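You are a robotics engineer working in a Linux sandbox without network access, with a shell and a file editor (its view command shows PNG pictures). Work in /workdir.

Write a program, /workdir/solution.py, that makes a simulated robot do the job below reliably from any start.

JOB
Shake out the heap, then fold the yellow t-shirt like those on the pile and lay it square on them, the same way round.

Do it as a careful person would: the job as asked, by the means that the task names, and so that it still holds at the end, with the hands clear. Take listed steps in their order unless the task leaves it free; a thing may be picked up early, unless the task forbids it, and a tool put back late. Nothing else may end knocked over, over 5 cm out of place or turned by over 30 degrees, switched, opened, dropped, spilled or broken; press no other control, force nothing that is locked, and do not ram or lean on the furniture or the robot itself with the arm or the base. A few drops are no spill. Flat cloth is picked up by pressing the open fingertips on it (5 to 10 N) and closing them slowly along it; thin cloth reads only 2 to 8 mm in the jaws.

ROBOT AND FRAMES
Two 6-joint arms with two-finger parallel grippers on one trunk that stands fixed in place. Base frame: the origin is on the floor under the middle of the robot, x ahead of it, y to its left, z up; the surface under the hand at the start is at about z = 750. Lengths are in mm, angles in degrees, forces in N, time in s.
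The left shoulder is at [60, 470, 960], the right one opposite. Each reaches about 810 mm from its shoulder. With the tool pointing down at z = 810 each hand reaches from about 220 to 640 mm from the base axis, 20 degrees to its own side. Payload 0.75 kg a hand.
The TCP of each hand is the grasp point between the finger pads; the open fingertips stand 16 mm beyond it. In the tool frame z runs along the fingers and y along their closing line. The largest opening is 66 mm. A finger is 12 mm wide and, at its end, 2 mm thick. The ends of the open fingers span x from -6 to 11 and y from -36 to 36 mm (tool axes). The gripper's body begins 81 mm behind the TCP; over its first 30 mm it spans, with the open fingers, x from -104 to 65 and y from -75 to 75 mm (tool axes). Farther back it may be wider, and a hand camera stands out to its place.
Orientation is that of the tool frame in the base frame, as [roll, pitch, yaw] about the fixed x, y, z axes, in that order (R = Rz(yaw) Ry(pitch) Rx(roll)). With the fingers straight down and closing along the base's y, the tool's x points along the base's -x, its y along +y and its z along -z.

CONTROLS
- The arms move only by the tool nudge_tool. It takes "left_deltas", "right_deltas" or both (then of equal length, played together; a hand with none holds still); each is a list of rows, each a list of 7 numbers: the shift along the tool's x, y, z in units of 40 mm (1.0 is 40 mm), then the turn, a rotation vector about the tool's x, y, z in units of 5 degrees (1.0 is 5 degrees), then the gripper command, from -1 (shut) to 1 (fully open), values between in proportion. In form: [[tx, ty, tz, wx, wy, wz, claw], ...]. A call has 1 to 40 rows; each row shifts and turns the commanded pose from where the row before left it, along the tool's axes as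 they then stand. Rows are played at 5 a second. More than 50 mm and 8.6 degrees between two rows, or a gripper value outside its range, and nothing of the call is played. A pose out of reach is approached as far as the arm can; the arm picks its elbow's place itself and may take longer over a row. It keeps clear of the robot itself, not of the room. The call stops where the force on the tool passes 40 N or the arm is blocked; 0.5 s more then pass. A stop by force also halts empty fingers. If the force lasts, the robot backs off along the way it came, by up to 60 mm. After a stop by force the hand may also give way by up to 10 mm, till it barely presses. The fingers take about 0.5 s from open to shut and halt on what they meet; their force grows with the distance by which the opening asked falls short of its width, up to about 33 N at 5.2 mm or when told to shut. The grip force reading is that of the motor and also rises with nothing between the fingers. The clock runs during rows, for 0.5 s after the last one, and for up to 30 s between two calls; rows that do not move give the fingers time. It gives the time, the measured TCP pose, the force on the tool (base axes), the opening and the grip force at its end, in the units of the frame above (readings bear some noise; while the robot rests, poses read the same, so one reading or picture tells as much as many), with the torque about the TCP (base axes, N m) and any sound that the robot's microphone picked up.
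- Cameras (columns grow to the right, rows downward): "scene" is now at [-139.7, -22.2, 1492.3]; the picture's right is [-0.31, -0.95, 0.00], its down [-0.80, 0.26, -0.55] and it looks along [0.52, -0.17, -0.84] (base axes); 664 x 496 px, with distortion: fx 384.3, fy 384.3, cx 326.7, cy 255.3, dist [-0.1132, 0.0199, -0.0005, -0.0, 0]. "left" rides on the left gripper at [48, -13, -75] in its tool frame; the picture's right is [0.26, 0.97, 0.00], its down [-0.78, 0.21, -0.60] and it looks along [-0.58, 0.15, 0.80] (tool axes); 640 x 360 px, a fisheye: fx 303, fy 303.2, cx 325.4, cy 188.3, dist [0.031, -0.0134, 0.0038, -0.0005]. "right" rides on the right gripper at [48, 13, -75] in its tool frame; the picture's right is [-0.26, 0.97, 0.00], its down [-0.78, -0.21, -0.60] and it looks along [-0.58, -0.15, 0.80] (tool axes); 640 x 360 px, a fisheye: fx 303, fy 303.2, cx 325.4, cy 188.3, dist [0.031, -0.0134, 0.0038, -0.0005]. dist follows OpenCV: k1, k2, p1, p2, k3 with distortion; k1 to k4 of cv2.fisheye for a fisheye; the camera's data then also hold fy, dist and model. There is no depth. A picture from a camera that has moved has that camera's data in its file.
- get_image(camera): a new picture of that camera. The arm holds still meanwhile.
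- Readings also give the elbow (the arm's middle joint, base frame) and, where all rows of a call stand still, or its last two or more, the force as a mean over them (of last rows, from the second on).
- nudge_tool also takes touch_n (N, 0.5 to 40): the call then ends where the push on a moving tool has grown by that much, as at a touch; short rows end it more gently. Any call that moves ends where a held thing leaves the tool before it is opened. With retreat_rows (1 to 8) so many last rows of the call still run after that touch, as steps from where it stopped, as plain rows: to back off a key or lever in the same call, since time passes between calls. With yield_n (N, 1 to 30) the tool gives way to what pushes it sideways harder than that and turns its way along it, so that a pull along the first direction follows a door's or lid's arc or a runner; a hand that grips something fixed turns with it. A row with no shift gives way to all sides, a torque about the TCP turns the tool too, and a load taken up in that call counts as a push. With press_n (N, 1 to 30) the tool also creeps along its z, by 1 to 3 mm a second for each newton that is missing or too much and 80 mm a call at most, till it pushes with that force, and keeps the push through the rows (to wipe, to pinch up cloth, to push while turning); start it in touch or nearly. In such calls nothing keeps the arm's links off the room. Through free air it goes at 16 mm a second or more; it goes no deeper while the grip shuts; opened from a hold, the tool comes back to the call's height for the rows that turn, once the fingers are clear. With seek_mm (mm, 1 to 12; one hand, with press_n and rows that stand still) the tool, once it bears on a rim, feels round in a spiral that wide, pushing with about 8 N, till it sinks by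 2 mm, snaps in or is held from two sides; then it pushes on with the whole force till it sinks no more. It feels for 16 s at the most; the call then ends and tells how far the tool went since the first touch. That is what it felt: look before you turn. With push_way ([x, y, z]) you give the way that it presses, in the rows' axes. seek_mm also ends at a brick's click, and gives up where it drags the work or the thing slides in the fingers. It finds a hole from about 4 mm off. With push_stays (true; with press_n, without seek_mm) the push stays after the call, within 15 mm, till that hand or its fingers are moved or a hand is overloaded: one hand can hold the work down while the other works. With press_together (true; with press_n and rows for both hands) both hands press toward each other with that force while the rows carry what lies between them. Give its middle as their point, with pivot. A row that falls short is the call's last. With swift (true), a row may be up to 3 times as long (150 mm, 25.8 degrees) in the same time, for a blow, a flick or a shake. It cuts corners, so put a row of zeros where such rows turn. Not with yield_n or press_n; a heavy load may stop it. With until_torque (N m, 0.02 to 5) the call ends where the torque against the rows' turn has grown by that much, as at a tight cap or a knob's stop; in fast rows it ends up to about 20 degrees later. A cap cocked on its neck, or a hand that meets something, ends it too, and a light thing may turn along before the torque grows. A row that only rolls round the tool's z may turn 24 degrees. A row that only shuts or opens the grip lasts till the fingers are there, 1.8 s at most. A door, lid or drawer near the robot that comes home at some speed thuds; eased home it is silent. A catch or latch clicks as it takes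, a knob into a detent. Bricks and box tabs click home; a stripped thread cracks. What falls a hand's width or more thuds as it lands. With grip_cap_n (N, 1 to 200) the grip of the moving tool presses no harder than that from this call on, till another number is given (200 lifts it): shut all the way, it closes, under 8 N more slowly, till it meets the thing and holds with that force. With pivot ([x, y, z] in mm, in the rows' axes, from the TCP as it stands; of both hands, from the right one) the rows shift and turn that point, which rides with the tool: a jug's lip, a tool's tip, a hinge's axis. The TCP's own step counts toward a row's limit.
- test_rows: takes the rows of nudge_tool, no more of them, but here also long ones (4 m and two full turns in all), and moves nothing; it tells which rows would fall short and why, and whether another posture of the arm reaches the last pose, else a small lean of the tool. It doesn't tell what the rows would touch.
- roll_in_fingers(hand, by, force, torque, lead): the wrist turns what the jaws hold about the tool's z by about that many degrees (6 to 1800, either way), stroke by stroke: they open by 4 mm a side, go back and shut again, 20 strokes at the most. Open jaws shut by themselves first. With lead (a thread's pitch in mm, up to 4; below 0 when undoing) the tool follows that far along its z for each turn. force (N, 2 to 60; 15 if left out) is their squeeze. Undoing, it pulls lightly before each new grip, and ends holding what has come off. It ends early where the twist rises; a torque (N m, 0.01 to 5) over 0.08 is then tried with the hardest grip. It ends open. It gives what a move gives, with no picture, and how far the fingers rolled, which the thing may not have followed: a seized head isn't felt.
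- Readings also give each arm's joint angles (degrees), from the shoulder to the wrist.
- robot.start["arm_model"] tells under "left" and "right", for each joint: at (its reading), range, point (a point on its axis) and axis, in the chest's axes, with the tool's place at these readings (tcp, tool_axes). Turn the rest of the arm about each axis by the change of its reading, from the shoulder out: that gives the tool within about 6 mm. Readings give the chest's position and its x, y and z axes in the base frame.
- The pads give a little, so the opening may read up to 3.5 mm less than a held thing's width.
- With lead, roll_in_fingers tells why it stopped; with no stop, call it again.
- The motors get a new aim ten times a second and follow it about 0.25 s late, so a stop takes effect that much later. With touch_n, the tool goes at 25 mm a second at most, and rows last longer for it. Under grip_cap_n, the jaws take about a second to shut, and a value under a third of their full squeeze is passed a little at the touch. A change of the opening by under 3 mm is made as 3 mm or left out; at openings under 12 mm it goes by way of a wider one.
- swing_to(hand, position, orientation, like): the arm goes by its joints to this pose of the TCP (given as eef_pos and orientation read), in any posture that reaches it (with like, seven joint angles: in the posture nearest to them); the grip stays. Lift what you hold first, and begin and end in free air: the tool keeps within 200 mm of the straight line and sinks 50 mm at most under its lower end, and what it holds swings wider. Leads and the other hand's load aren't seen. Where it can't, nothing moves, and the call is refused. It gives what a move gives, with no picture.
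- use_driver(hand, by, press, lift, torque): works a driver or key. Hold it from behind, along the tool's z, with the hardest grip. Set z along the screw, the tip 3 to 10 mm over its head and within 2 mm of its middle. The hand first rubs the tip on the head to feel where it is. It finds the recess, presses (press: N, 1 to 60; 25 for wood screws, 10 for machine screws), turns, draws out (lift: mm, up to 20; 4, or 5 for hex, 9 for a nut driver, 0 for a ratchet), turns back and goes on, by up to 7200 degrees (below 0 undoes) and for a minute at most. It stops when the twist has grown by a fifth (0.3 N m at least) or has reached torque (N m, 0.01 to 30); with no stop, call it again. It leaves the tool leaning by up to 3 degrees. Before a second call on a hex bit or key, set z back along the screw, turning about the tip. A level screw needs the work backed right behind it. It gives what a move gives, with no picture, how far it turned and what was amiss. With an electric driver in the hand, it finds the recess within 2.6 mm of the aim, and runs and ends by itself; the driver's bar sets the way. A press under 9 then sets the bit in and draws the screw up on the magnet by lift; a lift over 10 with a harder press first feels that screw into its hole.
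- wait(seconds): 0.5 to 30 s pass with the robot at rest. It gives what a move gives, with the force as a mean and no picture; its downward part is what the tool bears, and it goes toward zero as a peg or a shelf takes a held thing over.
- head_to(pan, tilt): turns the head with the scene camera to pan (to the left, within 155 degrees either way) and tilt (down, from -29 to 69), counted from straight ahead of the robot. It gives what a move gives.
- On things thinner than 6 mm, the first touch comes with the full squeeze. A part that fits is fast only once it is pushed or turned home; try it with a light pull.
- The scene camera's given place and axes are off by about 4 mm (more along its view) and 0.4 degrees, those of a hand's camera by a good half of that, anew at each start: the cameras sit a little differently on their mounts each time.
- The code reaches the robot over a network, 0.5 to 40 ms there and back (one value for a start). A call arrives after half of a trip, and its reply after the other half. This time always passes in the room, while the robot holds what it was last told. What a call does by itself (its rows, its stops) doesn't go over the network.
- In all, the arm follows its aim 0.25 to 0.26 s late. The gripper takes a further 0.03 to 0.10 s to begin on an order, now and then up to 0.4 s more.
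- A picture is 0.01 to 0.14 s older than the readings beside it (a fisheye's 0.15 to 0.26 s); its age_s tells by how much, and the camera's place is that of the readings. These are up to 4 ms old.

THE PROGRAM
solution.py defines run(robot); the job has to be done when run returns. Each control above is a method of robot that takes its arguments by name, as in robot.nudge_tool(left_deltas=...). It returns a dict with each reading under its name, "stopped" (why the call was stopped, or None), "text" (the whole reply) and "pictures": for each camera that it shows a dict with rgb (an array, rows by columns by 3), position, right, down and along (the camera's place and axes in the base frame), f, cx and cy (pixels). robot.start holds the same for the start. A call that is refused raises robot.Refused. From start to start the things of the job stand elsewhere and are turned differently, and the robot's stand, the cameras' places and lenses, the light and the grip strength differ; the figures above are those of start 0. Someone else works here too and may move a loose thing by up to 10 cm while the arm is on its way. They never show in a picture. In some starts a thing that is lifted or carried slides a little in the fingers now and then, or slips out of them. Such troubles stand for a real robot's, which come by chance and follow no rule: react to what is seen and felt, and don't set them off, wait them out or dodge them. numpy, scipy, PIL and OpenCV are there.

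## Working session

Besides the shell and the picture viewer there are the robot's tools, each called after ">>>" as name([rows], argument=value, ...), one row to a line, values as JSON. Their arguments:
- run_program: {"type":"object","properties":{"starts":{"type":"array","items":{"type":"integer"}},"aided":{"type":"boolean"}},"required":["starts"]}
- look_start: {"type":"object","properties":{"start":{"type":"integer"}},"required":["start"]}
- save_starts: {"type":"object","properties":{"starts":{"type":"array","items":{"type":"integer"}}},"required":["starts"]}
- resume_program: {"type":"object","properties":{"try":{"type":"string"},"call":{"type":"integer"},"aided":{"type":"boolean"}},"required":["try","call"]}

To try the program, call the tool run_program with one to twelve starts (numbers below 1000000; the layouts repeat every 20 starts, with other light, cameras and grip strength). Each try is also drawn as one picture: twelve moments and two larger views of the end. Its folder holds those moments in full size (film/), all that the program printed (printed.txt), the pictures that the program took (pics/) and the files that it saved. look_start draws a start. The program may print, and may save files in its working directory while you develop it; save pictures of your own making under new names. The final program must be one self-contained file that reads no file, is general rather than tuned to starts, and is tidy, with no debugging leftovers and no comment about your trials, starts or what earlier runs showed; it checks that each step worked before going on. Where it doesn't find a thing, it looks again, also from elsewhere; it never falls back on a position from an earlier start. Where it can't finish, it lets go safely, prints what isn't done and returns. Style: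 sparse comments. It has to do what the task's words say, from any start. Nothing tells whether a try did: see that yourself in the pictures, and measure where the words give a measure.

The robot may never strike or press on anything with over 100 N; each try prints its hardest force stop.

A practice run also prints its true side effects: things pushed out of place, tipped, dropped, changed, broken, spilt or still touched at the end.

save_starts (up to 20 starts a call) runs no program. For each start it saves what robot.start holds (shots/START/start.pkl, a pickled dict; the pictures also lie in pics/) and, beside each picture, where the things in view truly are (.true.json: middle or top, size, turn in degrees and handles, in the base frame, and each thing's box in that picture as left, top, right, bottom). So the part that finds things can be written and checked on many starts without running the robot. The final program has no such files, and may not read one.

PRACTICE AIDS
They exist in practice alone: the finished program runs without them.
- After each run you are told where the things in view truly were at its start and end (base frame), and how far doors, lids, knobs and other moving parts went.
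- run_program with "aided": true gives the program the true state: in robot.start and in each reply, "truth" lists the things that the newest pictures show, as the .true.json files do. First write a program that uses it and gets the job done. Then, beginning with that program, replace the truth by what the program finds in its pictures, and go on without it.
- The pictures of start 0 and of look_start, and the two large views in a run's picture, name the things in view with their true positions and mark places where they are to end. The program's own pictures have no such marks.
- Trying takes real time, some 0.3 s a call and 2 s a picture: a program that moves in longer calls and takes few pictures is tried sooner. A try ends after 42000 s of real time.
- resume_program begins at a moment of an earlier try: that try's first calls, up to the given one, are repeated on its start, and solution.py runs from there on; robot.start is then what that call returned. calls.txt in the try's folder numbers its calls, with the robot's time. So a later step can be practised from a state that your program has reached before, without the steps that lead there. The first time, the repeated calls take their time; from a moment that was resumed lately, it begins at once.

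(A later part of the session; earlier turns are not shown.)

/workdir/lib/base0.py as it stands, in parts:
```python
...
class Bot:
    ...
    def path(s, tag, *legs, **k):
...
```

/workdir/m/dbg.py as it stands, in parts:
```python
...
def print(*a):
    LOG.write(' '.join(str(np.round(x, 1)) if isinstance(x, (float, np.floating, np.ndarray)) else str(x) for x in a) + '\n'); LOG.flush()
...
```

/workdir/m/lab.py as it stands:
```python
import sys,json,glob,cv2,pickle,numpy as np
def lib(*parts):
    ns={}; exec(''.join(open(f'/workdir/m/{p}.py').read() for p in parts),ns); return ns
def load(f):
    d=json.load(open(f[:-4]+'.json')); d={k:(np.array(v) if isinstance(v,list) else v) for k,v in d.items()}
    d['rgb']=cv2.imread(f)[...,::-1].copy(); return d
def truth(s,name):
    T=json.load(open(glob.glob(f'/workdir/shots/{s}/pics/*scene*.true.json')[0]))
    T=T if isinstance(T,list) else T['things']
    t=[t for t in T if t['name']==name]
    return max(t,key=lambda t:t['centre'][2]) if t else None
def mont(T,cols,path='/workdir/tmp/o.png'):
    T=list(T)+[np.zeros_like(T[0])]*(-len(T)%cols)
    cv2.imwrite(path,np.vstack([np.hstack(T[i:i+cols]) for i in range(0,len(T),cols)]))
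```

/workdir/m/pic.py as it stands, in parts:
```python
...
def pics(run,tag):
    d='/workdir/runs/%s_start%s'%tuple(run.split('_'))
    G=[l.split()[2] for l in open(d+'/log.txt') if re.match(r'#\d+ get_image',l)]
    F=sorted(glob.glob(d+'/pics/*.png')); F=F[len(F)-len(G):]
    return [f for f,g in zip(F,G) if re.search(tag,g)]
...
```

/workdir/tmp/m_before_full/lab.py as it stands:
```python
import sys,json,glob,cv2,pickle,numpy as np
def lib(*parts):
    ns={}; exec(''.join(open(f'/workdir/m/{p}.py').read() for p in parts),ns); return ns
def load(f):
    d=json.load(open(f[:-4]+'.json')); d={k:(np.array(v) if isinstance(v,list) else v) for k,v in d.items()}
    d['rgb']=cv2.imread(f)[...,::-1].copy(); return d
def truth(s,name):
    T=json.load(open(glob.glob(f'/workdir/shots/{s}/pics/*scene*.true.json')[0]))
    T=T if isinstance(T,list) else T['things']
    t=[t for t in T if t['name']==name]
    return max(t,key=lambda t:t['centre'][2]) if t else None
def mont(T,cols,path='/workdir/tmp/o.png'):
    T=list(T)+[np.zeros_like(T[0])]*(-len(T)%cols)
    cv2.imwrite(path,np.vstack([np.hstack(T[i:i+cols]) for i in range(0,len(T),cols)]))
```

```bash
cd /workdir && sed -n 1,420p m/d_job.py
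```

```text
# ---------------------------------------------------------------- the job

def pair(middle, half, z, pitch, a=0):
    return {h: outward(h, v3(middle + SIDE[h] * half * dirv(a + 90), z), pitch) for h in HANDS}


def other(h):
    return HANDS[h == 'left']


def within_reach(tips):
    return all(distance(h, p + offset) < 730 for h, (p, _, offset) in tips.items())


def lies_flat(C, origin, a, shaken):
    """Whether an outline is that of a spread shirt in its place; asks less once it has been shaken again."""
    (u, v), area = local(C, origin, a), cv2.contourArea(C.astype(np.float32))
    hem = half_width(u, v, -20) + half_width(u, -v, -20)
    print('flat', area / 1000, hem, u.min(), origin, a)  #D
    smooth = area > 131000 and hem > 288 or shaken > 1 and area > 122000
    return smooth and u.min() < -400 and abs(a) < 10 and np.linalg.norm(origin - HEM) < 40


class Job:
    def __init__(self, robot):
        self.robot, self.arms = robot, Arms(robot)
        self.board = self.slider = self.pic = self.mask = None
        self.thick, self.pushed, self.laid, self.doubted = 8, False, False, False

    def survey(self, thick=8):
        """Finds the board and the shirt with the hands out of the way, turning the head if one is missing."""
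        for pan in (None, -20, 20, 0):
            if pan is not None:
                self.robot.head_to(pan=pan, tilt=50)
            pic = self.arms.picture()
            board = find_board(pic, self.board)
            print('board', board, 'true', self.robot.true('shirt board'))  #D
            if board is None:
                continue
            self.board = board
            if not self.slider or not self.pushed and astray(board, self.slider.home) > .3:
                self.slider = Slider(table_mask(pic), board)
            if self.laid:
                self.pic, self.mask = pic, np.zeros(GRID.shape[:2], np.uint8)
                return None
            if shirt_mask(pic, board, TABLE).any():
                return self.look(thick, pic)
        raise Trouble('the shirt or the pile is not in sight')

    def look(self, thick, pic=None):
        self.pic, self.thick = pic or self.arms.picture(), thick
        self.mask = shirt_mask(self.pic, self.board, TABLE + thick / 2)
        if not self.mask.any():
            raise Trouble('the shirt is not in sight')
        return outline(self.mask)

    # -- the board

    def slide_board(self, goal):
        """Pushes the board stroke by stroke as long as that serves the slider's goal."""
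        failed = []
        self.survey(24)
        for _ in range(8):
            plans = (self.slider.plan(self.board, goal, clearance(ndi.minimum_filter(self.mask, size)), failed)
                     for size in (1, 19))
            K = next((K for K in plans if K is not None), None)
            if K is None:
                return
            print('goal', goal.__name__, self.slider.home, 'plan', K[0].round(), K[-1].round(), 'off', off_radial(K[0]))  #D
            before, self.pushed = self.board, True
            stroke(self.arms, K)
            self.survey(24)
            failed = failed + [K[0]] if astray(self.board, before) < .15 else []

    def bring_near(self):
        self.slide_board(Slider.near)
        if stretch_of_left(self.board) > 815:
            raise Trouble('the pile could not be brought within reach of both hands')

    def push_back(self):
        if self.pushed:
            self.slide_board(Slider.back)
            if astray(self.board, self.slider.home) > .9:
                raise Trouble('the pile is not back in its place')

    def to_board(self, p):
        return (abs(np.array(local(p, self.board[:2], self.board[2]))) - BOARD).max()

    # -- gripping

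    def hover(self, targets, opening, gap):
        self.arms.move(*[{h: fit(h, v3(p, z) - gap * R[:, 2], R, opening) for h, (p, R) in targets.items()}
                         for z in (855, TABLE + 20 + gap / 3)])

    def line_up(self, targets, opening, aside=0):
        """Hovers over the targets (hand: place, orientation) and corrects them by the hands' cameras."""
        self.hover({h: (p + aside, R) for h, (p, R) in targets.items()}, opening, 60)
        fixed = {}
        for h, (p, R) in targets.items():
            pic = self.arms.picture(h)
            edge = edge_points(self.pic, self.mask, self.thick, pic['position'])
            off = hand_offset(pic, self.arms.pose(h)[0], *edge)
            print('   align', h, off)  #D
            if off is None:
                if not self.doubted:
                    self.doubted = True
                    raise Trouble('the shirt is not where it was seen')
                off = np.zeros(6)
            fixed[h] = p - off[:2], rot(off[3:] * [1, 1, 0], -1) @ R
        return fixed

    def pinch(self, targets, opening, level):
        """Presses the open fingertips on the cloth and closes them along it."""
        arms, down, slope = self.arms, {}, {}
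        for h, (p, R) in targets.items():
            R = fit(h, v3(p, 742), R)[1]
            slope[h] = abs(R[2, 1]) / 2 + .02
            down[h] = v3(p, level + slope[h] * opening), R, opening
        arms.move({h: (p + [0, 0, 28], R, w) for h, (p, R, w) in down.items()}, dict(down, step=20), touching=True)
        for before, after in ((opening, 16), (16, 0)):
            arms.press(targets)
            closing = {h: by((0, 0, -2 - slope[h] * (before - after)), after) for h in targets}
            arms.move(dict(closing, rows=1 + (before - after) // 16), touching=True)
        arms.move(each(by((0, 0, 2), 0), targets))

    def take(self, targets, inward, opening, level=750, dip=2, shift=8, least=.6):
        """Pinches edges with both hands; one that caught too little tries again. Returns where they took hold."""
        targets, empty = {h: (p, dipped(R, inward[h], dip)) for h, (p, R) in targets.items()}, list(targets)
        for _ in range(3):
            self.pinch({h: targets[h] for h in empty}, opening, level)
            empty = [h for h in empty if self.arms.width(h) <= least]
            if not empty:
                return {h: p for h, (p, _) in targets.items()}
            print('   RETRY', empty)  #D
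            self.arms.move(each(by((0, 0, 14), 20), empty), each(by((0, 0, 30), opening), empty))
            for h in empty:
                targets[h] = targets[h][0] + shift * inward[h], dipped(targets[h][1], inward[h], 4)
        raise Trouble('the fingers caught no cloth')

    def take_tips(self, tips, opening, z, pitch=15):
        """tips gives each hand a point of the outline, the way it points and the grip's offset from it."""
        targets = {h: (p + offset, outward(h, v3(p + offset, 742), pitch)[1]) for h, (p, _, offset) in tips.items()}
        inward = {h: offset / np.linalg.norm(offset) for h, (_, _, offset) in tips.items()}
        self.hover(targets, 50, 24)
        for h, (p, way, offset) in tips.items():
            tip = find_tip(self.arms.picture(h), p, way, z)
            print('   tip', h, p, tip)  #D
            if tip is None:
                raise Trouble('the shirt is not where it was seen')
            targets[h] = tip + offset + np.clip(25 - self.to_board(p + offset), 0, 16) * inward[h], targets[h][1]
        self.take(targets, inward, opening, dip=3)
        self.arms.move(each(by((0, 0, 90)), tips))
        self.still_held(tips)

    def still_held(self, hands=HANDS):
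        if not all(self.arms.holds(h) for h in hands):
            raise Trouble('the cloth slipped from a hand')

    def stretch(self, middle, z, pitch, slack, span):
        """Lifts the cloth and moves the hands apart, more slowly near the expected span, till it holds them back."""
        arms = self.arms
        half = min(np.linalg.norm(arms.aim['left'][0] - arms.aim['right'][0]) / 2 + slack, span / 2 - 10)
        arms.move(pair(middle, half, z, pitch))
        while half < 290:
            half += np.clip(span / 2 - half, 11, 30)
            arms.move(pair(middle, half, z, pitch))
            self.still_held()
            pull = (arms.lag('right') - arms.lag('left'))[1]
            if pull > 15:
                return half - (pull - 8) / 2
        return half

    def set_down(self):
        """Lays down whatever the hands hold, drawn out on the middle of the table, and clears them."""
        arms = self.arms
        holding = [h for h in HANDS if arms.holds(h)]
        lifted = any(arms.aim[h][0][2] > 870 for h in holding)
        if lifted and len(holding) == 1:
            h = holding[0]
            arms.withdraw([other(h)])
            arms.move({h: outward(h, (430, 65 - SIDE[h] * 110, 1200), 55)}, {}, {},
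                      {h: outward(h, (430, 65 + SIDE[h] * 200, 800), 10)})
        elif lifted:
            half = np.linalg.norm(arms.aim['left'][0] - arms.aim['right'][0]) / 2
            arms.move(pair((540, 40), half, 1130, 50), pair((300, 40), half, 800, 35))
        arms.withdraw()

    def twice(self, step, *args):
        try:
            return step(*args)
        except Trouble as trouble:
            print('Trying again:', trouble)
            print(traceback.format_exc())  #D
            self.set_down()
        return step(*args)

    # -- spreading

    def draw_in(self, tips):
        """Picks the cloth up with the nearer hand alone and draws it out across the middle of the table."""
        h = min(HANDS, key=lambda h: distance(h, tips[h][0]))
        p, way, offset = tips[h]
        self.take_tips({h: (p, way, 2 * offset)}, 40, TABLE + 8)
        self.arms.move({h: by((0, 0, 60))})
        self.set_down()

    def hang(self, tips, slack=20, span=440):
        """Stretches the cloth between two points and lays it down with the lower edge away from the robot."""
        arms, y = self.arms, HEM[1] + 65
        self.take_tips(tips, 36, TABLE + 8)
        half = self.stretch((480, y), 1200, 55, slack, span)
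        arms.move(pair((620, y), half, 1100, 55), pair((290, y), half, 790, 0))
        self.still_held()
        arms.move(each(by(opening=40)), each(by((0, 0, 25), back=50)), each(by((0, 0, 45))))
        arms.park()

    def shake_by_hem(self, tips):
        """Shakes the shirt by the corners of its hem and draws it out flat, hem away from the robot."""
        arms = self.arms
        self.take_tips(tips, 38, TABLE + 3)
        half = self.stretch(HEM - [270, 0], 1230, 45, -10, 284) - 4

        def at(u, z, pitch=30):
            return pair(HEM + [u, 0], half, z, pitch)
        arms.move(*[leg for z in (1300, 1190, 1300, 1190) for leg in (at(-270, z, 45), {})], at(-270, 1240, 45), swift=True)
        arms.move(at(-420, 1200), {}, at(-380, 1120), at(-60, 830), at(0, 768))
        self.still_held()
        arms.move(each(by(opening=24)), each(by((22, 0, 8))), each(by((0, 0, 60), back=20)))
        arms.park()

    def spread(self):
        """Works on the shirt till it lies flat on its front, hem away from the robot, and returns its frame."""
        last, shaken, failed = None, 0, 0
        for _ in range(14):
            self.slide_board(Slider.aside)
            C = outline(self.mask)
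            score, a = find_hem(C)
            print('hem', score * 100, a, 'area', self.mask.sum() * RES ** 2 / 1000)  #D
            options = {'ends': (self.hang, far_ends(C)), 'alone': (self.draw_in, far_ends(C))}
            if score > (.4 if last == 'hem' and abs(a) < 15 else .75):
                C = self.look(8, self.pic)
                origin, a = strip_frame(C, a, (30, 180))
                face_up = last == 'side' or len(motif(self.pic, TABLE + 4, origin - 270 * dirv(a), 90)) > 400
                if not face_up and lies_flat(C, origin, a, shaken):
                    return origin, a
                corners = hem_corners(C, a, face_up)
                if corners:
                    options = {'hem': (self.shake_by_hem, corners), **options}
                if face_up and not corners:
                    options = {'side': (self.hang, side_points(C, origin, a), -10, 230), **options}
                elif last == 'hem' and local(C, origin, a)[0].min() < -380:
                    options = {'sleeves': (self.hang, sleeve_tips(C, origin, a)), **options}
            elif last == 'ends':
                options = {'third': (self.hang, third_corner(C)), **options}
            names = [name for name, (_, tips, *_) in options.items() if name == 'alone' or within_reach(tips)]
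            last = names[failed % len(names)]
            print('choice', last, names)  #D
            try:
                options[last][0](*options[last][1:])
                shaken, failed = shaken + (last == 'hem'), 0
            except Trouble as trouble:
                print('Trying again:', trouble)
                print(traceback.format_exc())  #D
                last, failed = None, failed + ('not where' not in str(trouble))
                self.set_down()
        raise Trouble('the shirt would not lie flat')

    # -- folding

    def edge(self, h, origin, a):
        """The shirt's heading and its outline along that heading and out toward the hand's side."""
        C = self.look(8)
        a = heading(origin - collar(C, origin, a))
        u, v = local(C, origin, a)
        print('measure', a, [round(half_width(u, s * v, t)) for t in (-35, -120, -215, -290, -330, -385) for s in (1, -1)])  #D
        if abs(np.percentile(u, 92)) > 30 or u.min() > -385:
            raise Trouble('the shirt no longer lies straight')
        return a, u, SIDE[h] * v

    def turn_in(self, side, a, grips):
        """Turns in the edge on one side; grips gives hands a place on it, the way to go and how high to lift."""
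        arms, n = self.arms, SIDE[side] * dirv(a + 90)
        pitches, targets = np.array([tool(a, t) for t in range(41)]), {}
        for h, (p, way, _) in grips.items():
            upright = pitches[reachable(h, v3(p + way, 770), pitches).argmax()]
            targets[h] = p, upright if h == side else outward(h, v3(p, 742))[1]
        targets = self.line_up(targets, 32)
        G = self.take(targets, each(-n), 32)

        def at(h, f, rise, z):
            p = v3(G[h] + f * grips[h][1], z + rise * grips[h][2])
            return fit(h, p, targets[h][1]) if h == side else outward(h, p, 22)
        arms.move(*[dict({h: at(h, *point) for h in grips}, step=30)
                    for point in ((.12, .6, 752), (.4, 1, 755), (.7, .95, 755), (1, 0, 768))])
        across = [h for h in grips if h != side]
        arms.move(each(by(opening=22), grips), each(by(v3(-15 * n, 12)), across), each(by(v3(-25 * n, 35)), across),
                  {h: by(v3(-28 * n, 5 if h == side else 30)) for h in grips}, {side: by((0, 0, 80))})
        arms.park()

    def fold_side(self, side, origin, a):
        """Folds one side in: the hand of that side takes the hem's corner, the other one the sleeve."""
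        a, u, v = self.edge(side, origin, a)
        e, n, near = dirv(a), SIDE[side] * dirv(a + 90), other(side)
        hem, sleeve = half_width(u, v, -35) - 4, min(half_width(u, v, -330) - 12, 218)
        if min(hem, sleeve) > 125:
            p = origin - 330 * e + sleeve * n
            while sleeve > 150 and (distance(near, p) > 728 or self.to_board(p) < 14):
                sleeve, p = sleeve - 2, p - 2 * n
            width = hem + 4 + half_width(u, -v, -35)
            way = 121 if width > 275 else np.clip(2 * (width - 176), 112, 135)
            print('fold', side, hem, sleeve, width, way)  #D
            self.turn_in(side, a, {side: (origin - 30 * e + hem * n, 8 * e - way * n, .48 * way),
                                   near: (p, (201 - 1.72 * sleeve) * n, .65 * (sleeve - 84))})

    def tuck_in(self, side, origin, a):
        """Turns in what still stands out on one side, and returns the shirt's heading."""
        for _ in range(3):
            a, u, v = self.edge(side, origin, a)
            width, at = max((half_width(u, v, at), at) for at in (-30, *range(-350, -269, 10)))
            if width < 106:
                break
            n = SIDE[side] * dirv(a + 90)
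            print('tuck', side, width, at)  #D
            self.turn_in(side, a, {side: (origin + at * dirv(a) + (width - 6) * n, -max(2 * width - 190, 42 if at == -30 else width - 44) * n,
                                          max(.8 * (width - 100), 24))})
        return a

    def fold_half(self, a, want=225, opening=44):
        """Carries the hem up to the shoulders, turning the hands over with it."""
        arms = self.arms
        C = self.look(14)
        origin, a = strip_frame(C, a)
        (e, n), (u, v) = axes(a), local(C, origin, a)
        print('strip', origin, a, [round(half_width(u, s * v, t)) for t in (-28, -120, -215, -310, -385) for s in (1, -1)])  #D
        if u.min() > -380 or abs(v).max() > 140:
            raise Trouble('the shirt does not lie in a strip')
        targets = {h: (origin - 28 * e + SIDE[h] * (half_width(u, SIDE[h] * v, -28) + 7 - opening / 2) * n, sideways(h, a, 18, 180))
                   for h in HANDS}
        G = self.take(self.line_up(targets, opening, -25 * e), {h: -SIDE[h] * n for h in HANDS}, opening, 758, dip=0, shift=4)

        def at(u, z, tilt, roll):
            return dict({h: fit(h, v3(G[h] + (u + 28) * e, z), sideways(h, a, tilt, roll)) for h in HANDS}, step=36)
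        arms.move(at(-28, 810, 25, 170), at(-28, 925, 45, 120))
        self.still_held()
        u, v = local(self.look(14), origin, a)
        top = u[abs(v) < 62].min()
        hem = top + 54
        arms.move(at(hem * .4, 905, 50, 90), at(hem * .78, 860, 45, 55), at(hem * .96, 815, 40, 40), at(hem, 783, 36, 36))
        for _ in range(2):
            self.still_held()
            u, v = local(self.look(30), origin, a)
            length = np.median(u[(abs(v) < 55) & (u > top + 150)]) - top
            print('top', top, 'length', length)  #D
            if abs(length - want) < 5:
                break
            hem += 1.5 * np.clip(want - length, -15, 15)
            arms.move(at(hem, 788, 36, 36), at(hem, 783, 36, 36))
        arms.move(each(by((0, 0, 5), 22), rows=2), dict({h: by(v3(SIDE[h] * 42 * n, 4)) for h in HANDS}, step=16),
                  each(by((0, 0, 60), back=30)))
        arms.park()
        return a

    def packet_is_neat(self, a):
        C = self.look(24)
        u, v = local(C, *packet_frame(C, a))
        widths = np.array([[half_width(u, s * v, at) for at in range(50, 200, 15)] for s in (1, -1)])
        print('neat', u.max() + 8, widths.round().astype(int).tolist())  #D
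        return 195 < u.max() + 8 < 262 and 60 < widths.min() and widths.max() < 125

    def turn_onto_pile(self, a, opening=64):
        """Lifts the packet by its fold, lowers it behind the pile and draws it over the pile, chest up."""
        arms, C = self.arms, self.look(24)
        neck, a = packet_frame(C, a)
        (e, n), (u, v) = axes(a), local(C, neck, a)
        if not 180 < u.max() < 270:
            raise Trouble('the shirt no longer lies folded')

        def hand(h, a, side=0):
            return tool(a - SIDE[h] * 90, 35 + 7 * SIDE[h], SIDE[h] * side)
        seen = {}
        for h in HANDS:
            grip = np.median(u[(u > u.max() - 45) & (abs(SIDE[h] * v - 40) < 22)]) + 6 - opening / 2
            seen[h] = neck + grip * e + SIDE[h] * (half_width(u, SIDE[h] * v, grip - 11) - 24) * n
        targets = self.line_up({h: (seen[h], hand(h, a)) for h in HANDS}, opening)
        self.take(targets, each(-e), opening, 759, dip=4, shift=-5, least=4.8)
        error = {h: targets[h][0] - seen[h] for h in HANDS}
        held = {h: local(arms.pose(h)[0][:2] - error[h], neck - 8 * e, a) for h in HANDS}
        print('packet', neck, a, 'held', np.array([held[h] for h in HANDS]).ravel(), 'error', np.ravel(list(error.values())))  #D
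        trim = each(np.zeros(3))

        def at(frame, u, back, z, rise, side=0, opening=0):
            """back and rise count in lengths of the packet from the collar to each hand."""
            leg = {'step': 36}
            for h, (length, across) in held.items():
                p = placed(frame, np.array([[u - back * length, across + 7 * SIDE[h] - 2]]))[0] + error[h]
                p, R, _ = fit(h, v3(p, z + rise * length) + trim[h], hand(h, frame[2], side))
                leg[h] = p + [0, 0, abs(R[2, 1]) * opening / 2], R, opening
            return leg

        def make_up():
            self.still_held()
            n = v3(dirv(self.board[2] + 90))
            squeeze = (arms.lag('left') - arms.lag('right')) @ n / 2
            trim.update({h: SIDE[h] * squeeze * n - arms.lag(h) for h in HANDS})

        def drawn(f):
            return at(self.board, 134 + 11 * f, f, 740 + 84 * f, 1 - f, 18 - 12 * f)
        table = np.r_[neck - 8 * e, a]
        arms.move(*[at(table, 0, f - 1, z, rise) for f, z, rise in ((.02, 800, 0), (.25, 765, .65), (.6, 775, 1), (.6, 830, 1))])
        self.still_held()
        arms.move(at(self.board + [0, 50, 0], 126, 0, 838, 1, 18), dict(at(self.board, 126, 0, 825, 1, 18), step=12))
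        moved = find_board(arms.picture(), self.board)
        print('at hang', moved, self.board)  #D
        if moved is not None and astray(moved, self.board) > .5:
            self.board = moved
            arms.move(at(self.board, 126, 0, 825, 1, 18))
        arms.move(dict(at(self.board, 134, 0, 770, 1, 18), step=20))
        arms.picture()  #D
```

```bash
cd /workdir && sed -n '421,$p' m/d_job.py
```

```text
        for way in ((0, .25), (.5, .75), (1,)):
            make_up()
            arms.move(*[dict(drawn(f), step=24) for f in way])
            arms.picture()  #D
        make_up()
        self.laid = True
        arms.move(dict(at(self.board, 117, 1, 824, 0, 0, opening), rows=4))
        arms.picture()  #D
        arms.move(at(self.board, 115, 1, 840, 0, 0, opening), dict(at(self.board, 76, 1, 836, 0, 0, opening), step=16))
        arms.move(each(by((0, 0, 90))))
        arms.park()

    def pile_flaws(self):
        self.survey()
        R = tool(self.board[2] - 90, -16, 8)
        eye = v3(self.board[:2] + 50 * dirv(self.board[2] + 90), 1250)
        self.arms.move({'right': fit('right', eye - R @ [48, 13, -91], R, 66)}, {}, swift=True)
        pic = self.arms.picture('right')
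        self.arms.park()
        return ', '.join(flaws(pic, self.board))

    def take_off_pile(self, h='right'):
        """Pinches the shirt by a shoulder and draws it out on the table again."""
        self.slide_board(Slider.aside)
        p = placed(self.board, np.array([[80., -40]]))[0]
        above = outward(h, v3(p, 900), 10, 46)
        self.arms.move({h: above})
        self.take({h: (p, above[1])}, {h: -dirv(self.board[2])}, 46, 816, dip=0, shift=30)
        self.arms.move({h: outward(h, v3(p, 1180), 45)})
        self.laid = False
        self.set_down()

    def check_pile(self):
        found = self.pile_flaws() if self.laid else 'it is not on the pile'
        if found:
            raise Trouble('the shirt does not lie as it should: ' + found)

    def fold_and_lay(self):
        self.robot.head_to(pan=0, tilt=50)
        self.arms.park()
        for last in (False, False, False, True):
            origin, a = self.spread()
            try:
                for step in (self.fold_side, self.tuck_in):
                    for side in ('right', 'left'):
                        a = self.twice(step, side, origin, a) or a
                a = self.twice(self.fold_half, a)
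                if self.packet_is_neat(a) or last:
                    self.bring_near()
                    self.twice(self.turn_onto_pile, a)
                else:
                    print('Trying again: the fold is not neat')
                    self.twice(lambda: self.draw_in(end_corners(self.look(8), a + 180, 20)))
            except Trouble as trouble:
                if last:
                    raise
                print('Trying again:', trouble)
                print(traceback.format_exc())  #D
                self.set_down()
                self.laid = self.laid or not shirt_mask(self.arms.picture(), self.board, TABLE).any()
            if self.laid:
                found = not last and self.pile_flaws()
                if not found:
                    return
                print('Trying again:', found)
                self.twice(self.take_off_pile)


def run(robot):
    robot = Spy(robot)  #D
    job = Job(robot)
    for step in (job.fold_and_lay, job.push_back, job.check_pile):
        try:
            step()
        except (Trouble, robot.Refused) as trouble:
            print('Not done:', trouble)
            print(traceback.format_exc())  #D
            try:
                job.set_down()
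            except (Trouble, robot.Refused):
                job.arms.withdraw()
    inspect(job)  #D
```

```bash
cd /workdir && cat m/build.py m/dbg.py m/dry.py m/fake.py m/t_fl.py m/t_top.py; nproc; grep -h -E "^top " runs/042_*/log.txt
```

```text
import sys
parts=['a_base','b_vis','b2_board','c_push','d_job']
T=[open(f'/workdir/m/{p}.py').read() for p in parts]
if sys.argv[1]=='final':
    s='\n'.join(l for l in ''.join(T).split('\n') if not l.endswith('#D'))
else:
    s=''.join(T[:-1])+open('/workdir/m/dbg.py').read()+T[-1]+''.join('\n'+open(f).read() for f in sys.argv[2:])
open('/workdir/solution.py','w').write(s)

# ---------------------------------------------------------------- development only
import time, sys, traceback
LOG = open('log.txt', 'w')
def print(*a):
    LOG.write(' '.join(str(np.round(x, 1)) if isinstance(x, (float, np.floating, np.ndarray)) else str(x) for x in a) + '\n'); LOG.flush()
KNOWN = ('clock', 'left_', 'right_', 'chest', 'head pan', 'left joints allow', 'right joints allow')
class Spy:
    def __init__(s, robot):
        s.r = robot; s.start = robot.start; s.Refused = robot.Refused; s.n = 0; s.truth = robot.start.get('truth'); s.arms = None
    def __getattr__(s, name):
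        def call(**k):
            f = sys._getframe(1); tags = []
            while f and f.f_code.co_name != 'run':
                if f.f_code.co_name not in ('move', 'picture', '<dictcomp>', '<listcomp>', 'call'): tags.append(f.f_code.co_name)
                if isinstance(f.f_locals.get('self'), Arms): s.arms = f.f_locals['self']
                f = f.f_back
            t = time.time(); r = getattr(s.r, name)(**k); s.n += name != 'get_image' or 1
            if r.get('truth') and (name != 'get_image' or k['camera'] == 'scene'): s.truth = r['truth']
            print(f'#{s.n}', name, '<'.join(tags[:3]) + ('.' + k['camera'][0] if name == 'get_image' else ''), 'dt %.0f' % (time.time() - t), time.strftime('%H:%M'), 'clock', r.get('clock'), 'stop', r.get('stopped'))
            for l in r['text'].split('\n'):
                if not l.startswith(KNOWN) and l != 'taken': print('    TEXT', l)
            for h in HANDS:
                if h + '_deltas' not in k and k.get('hand') != h or 'left_eef_pos' not in r: continue
                R = Rot.from_euler('xyz', r[h + '_orientation'], degrees=True).as_matrix(); p = r[h + '_eef_pos'] + TIP * R[:, 2]
                print('   ', h[0], p.round().astype(int).tolist(), 'lag', (p - s.arms.aim[h][0]).round().astype(int).tolist(), 'F', np.round(r[h + '_contact_force']).astype(int).tolist(), 'w', r[h + '_gripper_width'], 'q', np.round(r[h + '_joint angles'][4:]).astype(int).tolist())
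            if name == 'get_image' and k['camera'] == 'scene':
                for t in r.get('truth', []) or []:
                    if t.get('name') == 't-shirt': print('    T', np.array(t['own_corners'], int).tolist(), t['neck'], t['lies_open'], t['top_z'], '| c', t['centre'], np.array(t['corners'], int).tolist())
            return r
        return call
    def lie(s, last):
        if not V.get('lie'): return False
        if last == 'hem': V['n'] = V.get('n', 0) + 1
        if V.get('n') == 2: V['lie'] = False
        return V.get('n') == 1
    def thing(s, name):
        return max((t for t in s.truth if t['name'] == name), key=lambda t: t['centre'][2])
    def true(s, name):
        if not any(t['name'] == name for t in s.truth or []): return None
        t = s.thing(name)
        return np.array([*t['centre'][:2], wrap(t['yaw'] + 90)])

def inspect(job):
    job.arms.picture()
    for t in job.robot.truth or []:
        if 'yaw' in t and 'shirt' in t['name']: print('END', t['name'], t['centre'], t['yaw'])

V = {}; LIE = (); ORDER = [0, 1, 2, 3, 4, 5, 6, 7, 8, 9, 11, 12]
HOMES = [(400,-417),(457,-375),(427,-331),(419,-434),(455,-352),(435,-306),(497,-311),(371,-382),(467,-337),(382,-352),(624,-95),(423,-391),(418,-234),(470,-339),(382,-438),(484,-300),(493,-348),(407,-327),(503,-329),(401,-466)]
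def layout(robot):
    t = robot.true('shirt board')
    return None if t is None else int(np.argmin(np.linalg.norm(np.array(HOMES) - t[:2], axis=1) + 0 * t[2]))
def choose(robot):
    s = layout(robot)
    k = ORDER.index(s) if s in ORDER else 0
    V.update(lie=s in LIE, rel=k % 3, w=(50, 36)[k // 3 % 2])
    print('variant', s, V)
import sys,os,importlib.util; sys.path[:0]=['/workdir','/workdir/m']
os.chdir('/workdir/tmp')
sp=importlib.util.spec_from_file_location('fk','/workdir/m/fake.py'); fk=importlib.util.module_from_spec(sp); sp.loader.exec_module(fk)
import solution as so, numpy as np, cv2, time
def place(q,o,a): return np.array(o)+q[:,:1]*so.dirv(a)+q[:,1:]*so.dirv(a+90)
def sym(L): return np.array(L+[(u,-v) for u,v in L[::-1]],float)
AFTER_A=sym([(0,157),(-170,157),(-190,230),(-270,230)])
FLAT=sym([(0,157),(-260,157),(-300,230),(-370,210),(-432,50)])
STRIP=sym([(0,69),(-412,92),(-428,50),(-415,1)])
PACK=sym([(-152,95),(-352,88),(-371,50),(-358,1)])
real=so.shirt_mask
for s in map(int,sys.argv[1:]):
    f=fk.Fake(s); st={'k':0}; rng=np.random.default_rng(s); A=rng.uniform(-4,4); O=so.HEM+rng.uniform(-10,10,2)+[6,0]
    def sm(pic,pile,z):
        if st['k']==0: return real(pic,st['b0'],z)
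        q={1:place(AFTER_A,(520,80),rng.uniform(-1,1)-15),2:place(FLAT,O,A),3:place(STRIP,O,A),4:place(PACK,O,A)}[st['k']]
        m=np.zeros((len(so.XS),len(so.YS)),np.uint8); cv2.fillPoly(m,[so.to_px(q).astype(np.int32)],1); return m
    so.shirt_mask=sm; so.hand_offset=lambda *a:np.zeros(6); so.find_tip=lambda pic,g,w,z:g
    def board(pic=None,last=None):
        t=[t for t in f.truth if t['name']=='shirt board'][0]; return np.array([*t['centre'][:2],so.wrap(t['yaw']+90)])
    so.find_board=board; st['b0']=board()
    def stroke(arms,K,o=so.__dict__.setdefault('o_stroke',so.stroke)):
        o(arms,K); b=board(); d=K[-1,2]-K[0,2]; c=K[-1,:2]+so.turned(b[:2]-K[0,:2],d)+rng.normal(0,7,2); d+=rng.normal(0,3)
        print('   stroke',st['k'],np.round(b),'->',np.round(c),round(b[2]+d),'left',round(so.stretch_of_left(np.r_[c,b[2]+d])))
        for t in f.truth[1:]: t['centre'][:2]=c; t['yaw']=b[2]+d-90
    so.stroke=stroke
    def stage(name,k):
        o=so.__dict__.setdefault('o_'+name,getattr(so.Job,name))
        def g(self,*a,**kw):
            if name=='fold_half': st['k']=3
            r=o(self,*a,**kw); st['k']=k; return r
        setattr(so.Job,name,g)
    for name,k in (("hang",1),("shake_by_hem",2),("fold_half",4)): stage(name,k)
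    so.Job.stretch=lambda self,m,z,p,slack,span:(self.arms.move(so.pair(m,230 if span>300 else 152,z,p)),230 if span>300 else 152)[1]; so.table_mask=lambda p:((so.GRID[...,1]>-620)&(so.GRID[...,0]<900)).astype(np.uint8); so.Arms.width=lambda s,h:max(s.state[h+'_gripper_width'],7)
    t0=time.time(); so.run(f); print(s,'time',round(f.t),'cpu',round(time.time()-t0),[l.strip().split(', in ')[-1] for l in open('log.txt') if 'SHORT' in l or 'Not done' in l or 'again' in l or 'File' in l]); os.system('cp log.txt last.txt'); so.LOG.truncate(0); so.LOG.seek(0)
import pickle, json, sys, numpy as np
sys.path.insert(0,'/workdir/lib')
import ik, fake as f0
from scipy.spatial.transform import Rotation as Rot
class Fake(f0.Fake):
    def swing_to(s, hand, position, orientation, like=None):
        s.p[hand]=np.array(position); s.R[hand]=Rot.from_euler('xyz',orientation,degrees=True).as_matrix()
        s.q[hand]=ik.ik(hand,np.array(like)[ik.J],s.p[hand],s.R[hand])[0]; s.t+=2
        return s.reply()
    def reply(s):
        r=f0.Fake.reply(s)
        for h in s.q: r[h+'_contact_force']=[0,0,max(0,3*(757-(s.p[h]+16*s.R[h][:,2])[2]))]
        return r
    def nudge_tool(s, **k):
        r=f0.Fake.nudge_tool(s, **k)
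        for h in s.q:
            if s.q[h][4]<8 or abs(s.q[h][3])>140: s.w(h+' wrist',1,np.round(s.q[h]).tolist())
        if s.warn:
            f=sys._getframe(1); t=[]
            while f: t.append(f'{f.f_code.co_name}:{f.f_lineno}'); f=f.f_back
            w={k:v for k,v in s.warn.items() if 'low' not in k or 'pinch' not in str(t)}; s.warn={}
            if w: print('   ',[x for x in t if not x.startswith(('move','call','nudge'))][:3],w)
        return r
import sys; sys.path.insert(0,'/workdir/m')
from t_top import *
import t_top
T=[]; t_top.n['print']=lambda *a:print(*[np.round(x).astype(int) if isinstance(x,np.ndarray) else x for x in a[1:]],end=' ')
for name,pic,b,neck in cases(*sys.argv[1:]):
    print(name,end=' '); r=flaws(pic,b); im,collar=DEBUG
    print('true',None if neck is None else neck.round(),r)
    o=np.ascontiguousarray((im[::-1,::-1,::-1]*190).clip(0,255).astype(np.uint8)); cv2.circle(o,(int(150-collar[1]),int(170-collar[0])),3,(0,0,255),-1)
    cv2.rectangle(o,(55,55),(245,285),(255,0,0),1); o=cv2.resize(o,None,fx=1.3,fy=1.3,interpolation=cv2.INTER_CUBIC); cv2.putText(o,name,(4,14),0,.5,(255,0,0),2)
    for k,t in enumerate(r): cv2.putText(o,t,(4,435-16*k),0,.5,(0,0,255),1)
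    T.append(o)
mont(T,4 if len(T)<13 else 5 if len(T)<21 else 7)
import sys,re; sys.path.insert(0,'/workdir/m')
from seq import *
n=lib('a_base','b_vis','b2_board'); globals().update({k:v for k,v in n.items() if not k.startswith('__') and k not in('print',)})
A=lambda s:np.array(re.findall(r'-?\d+\.?\d*(?:e[-+]\d+)?',s),float)
def cases(*runs):
    for r in runs:
        for d in sorted(glob.glob(f'/workdir/runs/{r}'+('' if 'start' in r else '_start*'))):
            run,s=d.split('/')[-1].split('_start'); L=open(d+'/log.txt').read().split('\n'); S=iter(shots(run,s)); b=tb=T=None
            for i,l in enumerate(L):
                if l.startswith('board ['): b=A(l.split('true')[0]); tb=A(l.split('true')[1])
                if re.match(r'#\d+ get_image',l):
                    f,tag,t=next(S)
                    if tag.endswith('.s'): T=t
                    if re.match(r'(check_pile|fault).*\.r',tag): yield f'{run}_{s}',load(f),b,(np.array(local(T[1][:2],tb[:2],tb[2])) if T and len(tb) else None)
if __name__=='__main__':
    T=[]
    for name,pic,b,neck in cases(*sys.argv[1:]):
        seen=find_board(pic,b); print(name,b,None if seen is None else seen-b,neck)
        if seen is None: continue
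        d=np.dstack(np.meshgrid(np.arange(160,-160,-1.),np.arange(140,-140,-1.),indexing='ij'))
        im=sample(pic,placed(seen+.15*(b-seen)*[1,1,0],d),825)
        g=np.log(im[...,:2].sum(-1)+8); dark=cv2.morphologyEx(cv2.GaussianBlur(g,(0,0),1.2),cv2.MORPH_BLACKHAT,cv2.getStructuringElement(2,(11,11)))
        o=np.hstack([im[...,::-1],np.dstack([dark*1500]*3)]).clip(0,255).astype(np.uint8); cv2.putText(o,name,(4,14),0,.5,(255,0,0),2); T.append(o)
    mont(T,3)
2
top -354.5 length 227.4
top -354.5 length 210.2
top -364.9 length 228.4
top -364.9 length 210.5
top -353.7 length 227.9
top -353.7 length 210.3
top -354.7 length 223.1
top -354.7 length 212.7
top -355.7 length 221.5
top -355.7 length 213.1
top -371.9 length 226.2
top -371.9 length 211.1
top -360.1 length 224.8
top -360.1 length 211.2
top -353.0 length 229.0
top -353.0 length 213.7
top -356.3 length 204.2
top -356.3 length 205.2
top -370.8 length 198.9
top -370.8 length 201.6
top -347.7 length 215.9
top -359.8 length 229.0
top -359.8 length 207.6
top -365.6 length 218.5
```

```bash
cd /workdir && grep -n -A22 "def fold_half" m/d_job_042.bak | tail -12; grep -n "hem = top" m/*.bak; grep -h -E "^(top|neat) " runs/039_*/log.txt | cut -c1-40; sed -i 's/(check_pile|fault)/(check_pile|fault|pile_flaws)/' m/t_top.py
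```

```text
342-        G = self.take(self.line_up(targets, V['w'], -25 * e), {h: -SIDE[h] * n for h in HANDS}, V['w'], 758, dip=0, shift=4)
343-
344-        def at(u, z, tilt, roll):
345-            return dict({h: fit(h, v3(G[h] + (u + 28) * e, z), sideways(h, a, tilt, roll)) for h in HANDS}, step=36)
346-        arms.move(at(-28, 810, 25, 170), at(-28, 925, 45, 120))
347-        self.still_held()
348-        u, v = local(self.look(14), origin, a)
349-        top = u[abs(v) < 62].min()
350-        hem = top + 41
351-        arms.move(at(hem * .4, 905, 50, 90), at(hem * .78, 860, 45, 55), at(hem * .96, 815, 40, 40), at(hem, 783, 36, 36))
352-        for _ in range(2):
353-            self.still_held()
m/d_job_029.bak:303:        hem = top + 52
m/d_job_032.bak:318:        hem = top + 52
m/d_job_034.bak:312:        hem = top + 52
m/d_job_036.bak:368:        hem = top + 52
m/d_job_037.bak:345:        hem = top + 52
m/d_job_039.bak:350:        hem = top + 52
m/d_job_042.bak:350:        hem = top + 41
m/solution_039.bak:1105:        hem = top + 52
top -371.7 length 237.9
top -371.7 length 217.6
neat 237.9 [[73, 80, 86, 87, 87, 87, 87,
top -362.6 length 230.7
top -362.6 length 216.7
neat 232.7 [[89, 91, 94, 94, 94, 94, 94,
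top -365.7 length 236.3
top -365.7 length 215.6
neat 235.0 [[91, 91, 92, 91, 91, 92, 93,
top -356.7 length 226.7
top -356.7 length 218.2
neat 229.5 [[97, 100, 101, 101, 101, 101
top -364.6 length 227.1
top -364.6 length 218.9
neat 232.8 [[94, 99, 101, 102, 101, 99, 
top -379.5 length 240.8
top -379.5 length 219.4
neat 239.4 [[91, 94, 96, 98, 99, 99, 99,
top -370.8 length 232.5
top -370.8 length 217.8
neat 237.5 [[94, 96, 97, 97, 96, 96, 96,
top -360.9 length 232.4
top -360.9 length 214.1
neat 238.8 [[75, 80, 88, 89, 87, 88, 90,
top -346.3 length 211.8
top -346.3 length 212.1
neat 236.5 [[101, 100, 100, 99, 109, 110
top -358.5 length 225.3
top -358.5 length 218.9
neat 236.0 [[94, 102, 103, 102, 102, 101
top -357.8 length 235.2
top -357.8 length 215.4
neat 237.3 [[79, 85, 88, 89, 90, 90, 90,
```

```bash
cd /workdir && python3 m/build.py dev && sed -i 's/so.shirt_mask=sm; /so.shirt_mask=sm; so.flaws=lambda p,b:[]; /' m/dry.py && (timeout 500 python3 m/dry.py 2 6 8 15 2>&1 | grep -v platform | cut -c1-260)
```

```text
   stroke 0 [ 427. -331.  -31.] -> [ 377. -412.] -5 left 944
   stroke 4 [ 377. -412.   -5.] -> [ 353. -265.] 9 left 769
   stroke 4 [ 353. -265.    9.] -> [ 380. -341.] 24 left 808
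   stroke 4 [ 380. -341.   24.] -> [ 400. -442.] -5 left 982
   stroke 4 [ 400. -442.   -5.] -> [ 412. -351.] -10 left 924
2 time 237 cpu 4 []
   stroke 0 [ 497. -311.  -27.] -> [ 461. -428.] -1 left 991
    ['fold_half:1163', 'g:31', 'twice:996'] {'hands': (-44, 2)}
    ['fold_half:1164', 'g:31', 'twice:996'] {'hands': (-44, 1)}
   stroke 4 [ 461. -428.   -1.] -> [ 413. -278.] 35 left 762
   stroke 4 [ 413. -278.   35.] -> [ 454. -451.] -10 left 1032
   stroke 4 [ 454. -451.  -10.] -> [ 479. -308.] -8 left 924
6 time 229 cpu 4 ['SHORT left 3 [ 274.8 -281.6  836. ]']
   stroke 4 [ 467. -337.   -3.] -> [ 472. -408.] 13 left 945
   stroke 4 [ 472. -408.   13.] -> [ 429. -275.] 23 left 783
   stroke 4 [ 429. -275.   23.] -> [ 458. -331.] 4 left 896
8 time 217 cpu 4 []
   stroke 0 [ 484. -300.   30.] -> [ 522. -375.] 28 left 905
    ['fold_half:1163', 'g:31', 'twice:996'] {'hands': (-43, 2)}
    ['fold_half:1164', 'g:31', 'twice:996'] {'hands': (-43, 1)}
   stroke 4 [ 522. -375.   28.] -> [ 461. -281.] 32 left 783
15 time 206 cpu 4 ['SHORT left 6 [ 380.9 -239.9  824. ]', 'SHORT left 9 [ 357.3 -254.8  824. ]', 'SHORT left 3 [ 355.6 -255.9  840. ]', 'SHORT left 12 [ 322.6 -276.7  836. ]']
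```

```bash
cd /workdir && cat m/t_board2.py; timeout 400 python3 m/t_board2.py 2>&1 | tail -25
```

```text
import sys,re,time; sys.path.insert(0,'/workdir/m')
from pic import *
n=lib('a_base','b_vis','b2_board'); R=[]; n['print']=lambda *a:R.append(a[1])
for d in sorted(sum([glob.glob(f'/workdir/runs/{r}*') for r in sys.argv[1:]],[])):
    run=d.split('/')[-1].replace('start',''); F=pics(run,'^survey')
    Tr=[np.array(re.findall(r'-?\d+\.?\d*',l.split('true')[1]),float) for l in open(d+'/log.txt') if l.startswith('board')]
    last=None; out=[]; t=time.time()
    for f,tr in zip(F,Tr):
        R.clear(); b=n['find_board'](load(f),last); last=b if b is not None else last
        out.append(f'{R} '+('NONE' if b is None else ','.join('%d'%x for x in (b-tr if len(tr)==3 else b))))
    print(run,'%.1fs'%((time.time()-t)/len(F)),' | '.join(out))
```

```bash
cd /workdir && timeout 500 python3 m/t_board2.py 042_start20 2>&1 | sed 's/\[\] //g' | cut -c1-250 | tail -12
```

```text
042_200 0.2s 6,5,0 | 6,5,0 | 6,5,0 | 6,4,0 | 7,5,0 | 7,5,0 | 6,5,0 | 6,5,0
042_201 0.2s 2,0,0 | 2,0,0 | 2,1,0 | 2,0,0 | 1,1,0 | 1,1,0 | 2,0,0 | 2,0,0
042_202 0.2s -2,2,0 | -2,1,0 | -2,0,0 | -2,0,0 | 36,201,2 | -2,0,0 | -2,1,0 | -2,1,0 | -2,1,0 | -2,1,0 | -2,-1,0 | -2,0,0 | -3,0,0 | -3,0,0
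042_203 0.2s 7,1,0 | 7,1,0 | 6,2,0 | 7,1,0 | 5,0,0 | 5,0,0 | 7,2,0 | 7,2,0
042_204 0.2s -3,1,0 | -3,1,0 | -3,1,0 | -3,1,0 | -2,1,0 | -3,2,0 | -3,2,0 | -2,1,0 | -2,1,0
042_205 0.2s 7,-2,-1 | 7,-2,0 | 7,-2,0 | 6,-2,0 | 7,-2,0 | 7,-1,0 | 7,-1,-1 | 7,-2,0 | 6,-2,0
042_206 0.2s 4,-3,0 | 4,-4,0 | 4,-4,0 | 4,-5,-1 | 4,-5,0 | 4,-5,0 | 4,-5,0 | 4,-5,0 | 4,-4,0 | 4,-4,0 | 4,-5,0 | 4,-4,0 | 4,-4,0
042_207 0.2s 11,-1,0 | 11,-1,0 | 11,-1,0 | 11,-1,0 | 11,-2,0 | 11,-2,0 | 12,-1,0 | 12,-1,0
042_208 0.2s -4,0,0 | -4,0,0 | -4,1,0 | -4,1,0 | -4,1,0 | -4,0,0 | -4,0,0 | -4,1,0 | -4,1,0 | -4,2,1 | -4,1,0 | -4,1,0 | -4,1,0 | -4,2,1 | -4,1,0 | -4,1,0 | -5,1,0 | -5,1,0 | -4,0,1 | -4,0,1
042_209 0.2s -2,2,0 | -2,2,0 | -2,2,0 | -2,2,0 | -1,3,0 | -1,3,0 | -3,2,0 | -3,2,0
```

```bash
cd /workdir && grep -n -E "^(board|goal|Trying|choice|neat)" runs/042_start202/log.txt
```

```text
8:board [ 425. -329.  -31.] true [ 427. -331.  -31.]
9:goal aside [ 425. -329.  -31.] plan [ 578. -327.  149.] [ 540. -285.  158.] off 133.6
23:board [ 380.  -309.   -22.5] true [ 382. -310.  -23.]
24:goal aside [ 425. -329.  -31.] plan [ 352. -168.  248.] [ 310. -224.  259.] off 158.5
38:board [ 367. -352.  -12.] true [ 369. -352.  -12.]
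40:choice ends ['ends', 'alone']
102:board [ 367. -352.  -12.] true [ 369. -352.  -12.]
105:choice hem ['hem', 'ends', 'alone']
157:board [ 367. -351.  -12.] true [ 369. -352.  -12.]
295:neat 229.4 [[87, 87, 87, 90, 94, 93, 92, 93, 93, 93], [86, 91, 92, 92, 93, 94, 94, 93, 93, 93]]
298:board [ 367. -352.  -12.] true [ 369. -352.  -12.]
299:goal near [ 425. -329.  -31.] plan [ 381. -478.   78.] [ 425. -330.   94.] off 79.4
311:board [ 382.  -214.     1.5] true [ 384. -215.    2.]
312:goal near [ 425. -329.  -31.] plan [ 511. -171.  182.] [ 489. -166.  184.] off 147.9
326:board [ 359.  -215.     2.5] true [ 361. -216.    3.]
327:goal near [ 425. -329.  -31.] plan [274. -99. 272.] [ 258. -209.  291.] off 147.6
341:board [ 381.  -290.    21.5] true [ 383. -291.   22.]
419:board [ 381.  -290.    21.5] true [ 383. -291.   22.]
420:goal back [ 425. -329.  -31.] plan [ 411. -149.  292.] [ 465. -231.  275.] off 110.9
434:board [ 406.  -362.     3.5] true [ 408. -361.    4.]
435:goal back [ 425. -329.  -31.] plan [ 373. -484.   94.] [ 357. -409.   85.] off 96.1
447:board [ 409.  -288.    -6.5] true [ 411. -288.   -6.]
448:goal back [ 425. -329.  -31.] plan [ 502. -178.  264.] [ 511. -233.  254.] off 130.0
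462:board [ 401.  -334.   -16.5] true [ 404. -334.  -16.]
465:board [ 401.  -334.   -16.5] true [ 404. -334.  -16.]
```

```bash
cd /workdir && grep -n -A28 "def find_board" m/solution_039.bak | head -50; ls m/*.bak; cat > tmp/t1.py <<'E'
import sys; sys.path.insert(0,'/workdir/m')
from pic import *
n=lib('a_base','b_vis','b2_board')
F=pics('042_202','^survey'); pic=load(F[4]); print(F[4])
o=n['fit_board']
def fb(*a):
    r=o(*a); print(a[2],r); return r
n['fit_board']=fb
print(n['find_board'](pic,np.array([367,-352,-12.])))
im=n['top_view'](pic,762); band,cloth=n['slate_band'](im)
cv2.imwrite('/workdir/tmp/o.png',np.vstack([(im[...,::-1]*190).clip(0,255),np.dstack([band*255]*3)]).astype(np.uint8))
E
python3 tmp/t1.py
```

```text
527:def find_board(pic, last=None):
528-    """Middle and collar heading of the pile's board, a slate face in a light rim, or None."""
529-    im = top_view(pic, TABLE + 12)
530-    r, g, b = im[..., 0], im[..., 1], im[..., 2]
531-    slate = (r > .2) & (r < .6) & (b > .93 * r) & (g > np.where(r > .3, .97, 1.04) * r) & (abs(g - b) < .1 * g)
532-    cloth = ndi.binary_fill_holes(yellow(im)).astype(np.float32)
533-    band = cv2.blur((slate & (GRID[..., 0] > 215)) * cv2.dilate(cloth, np.ones((31, 31), np.uint8)), (5, 5))
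534-    bare = cv2.blur((b > .6) * (1 - cloth), (5, 5))
535-    seeds = GRID[::5, ::5][((cv2.blur(cloth, (90, 90)) > .4) & (cv2.blur(band, (130, 130)) > .012))[::5, ::5]]
536-    poses = np.array([(*p, a) for p in seeds for a in range(0, 90, 6)]).reshape(-1, 3)
537-    score = (lookup(band - bare, placed(poses, ring(15, 12))) - lookup(band, placed(poses, ring(-5, 12)))).mean(-1)
538-    top = top_view(pic, PILE_TOP - 6)
539-    while len(poses) and score.max() > 0:
540-        pose = poses[score.argmax()].copy()
541-        score[np.linalg.norm(poses[:, :2] - pose[:2], axis=1) < 60] = 0
542-        white = GRID[(top[..., 2] > .8 * top[..., 0]) & (np.linalg.norm(GRID - pose[:2], axis=-1) < 85)]
543-        if last is None and len(white) < 200:
544-            continue
545-        far_end = heading(pose[:2] - white.mean(0)) if last is None else last[2]
546-        pose[2] = wrap(far_end + wrap(pose[2] - far_end, 90))
547-        for step in (3, 1):
548-            near = around(pose, step * np.arange(-5., 6), step * np.arange(-2, 2.1, .5))
549-            face = placed(near, ring(10))
550-            rise = (lookup(r, placed(near, ring(2.5))) - lookup(r, face)).clip(-.1, .35)
551-            rim = (lookup(band, face) * (rise + .1)).mean(-1)
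552-            pose = near[rim.argmax()]
553-        if rim.max() > .08:
554-            return pose
555-    return None
m/b_vis_039.bak
m/b_vis_042.bak
m/c_push_036.bak
m/c_push_037.bak
m/c_push_039.bak
m/c_push_042.bak
m/c_push_new.bak
m/d_job_029.bak
m/d_job_032.bak
m/d_job_034.bak
m/d_job_036.bak
m/d_job_037.bak
m/d_job_039.bak
m/d_job_042.bak
m/solution_039.bak
/workdir/runs/042_start202/pics/065_scene.png
[ 400. -140.   -6.] (array([ 405., -151.,  -10.]), np.float32(0.096245624))
[ 405. -151.  -10.]
```

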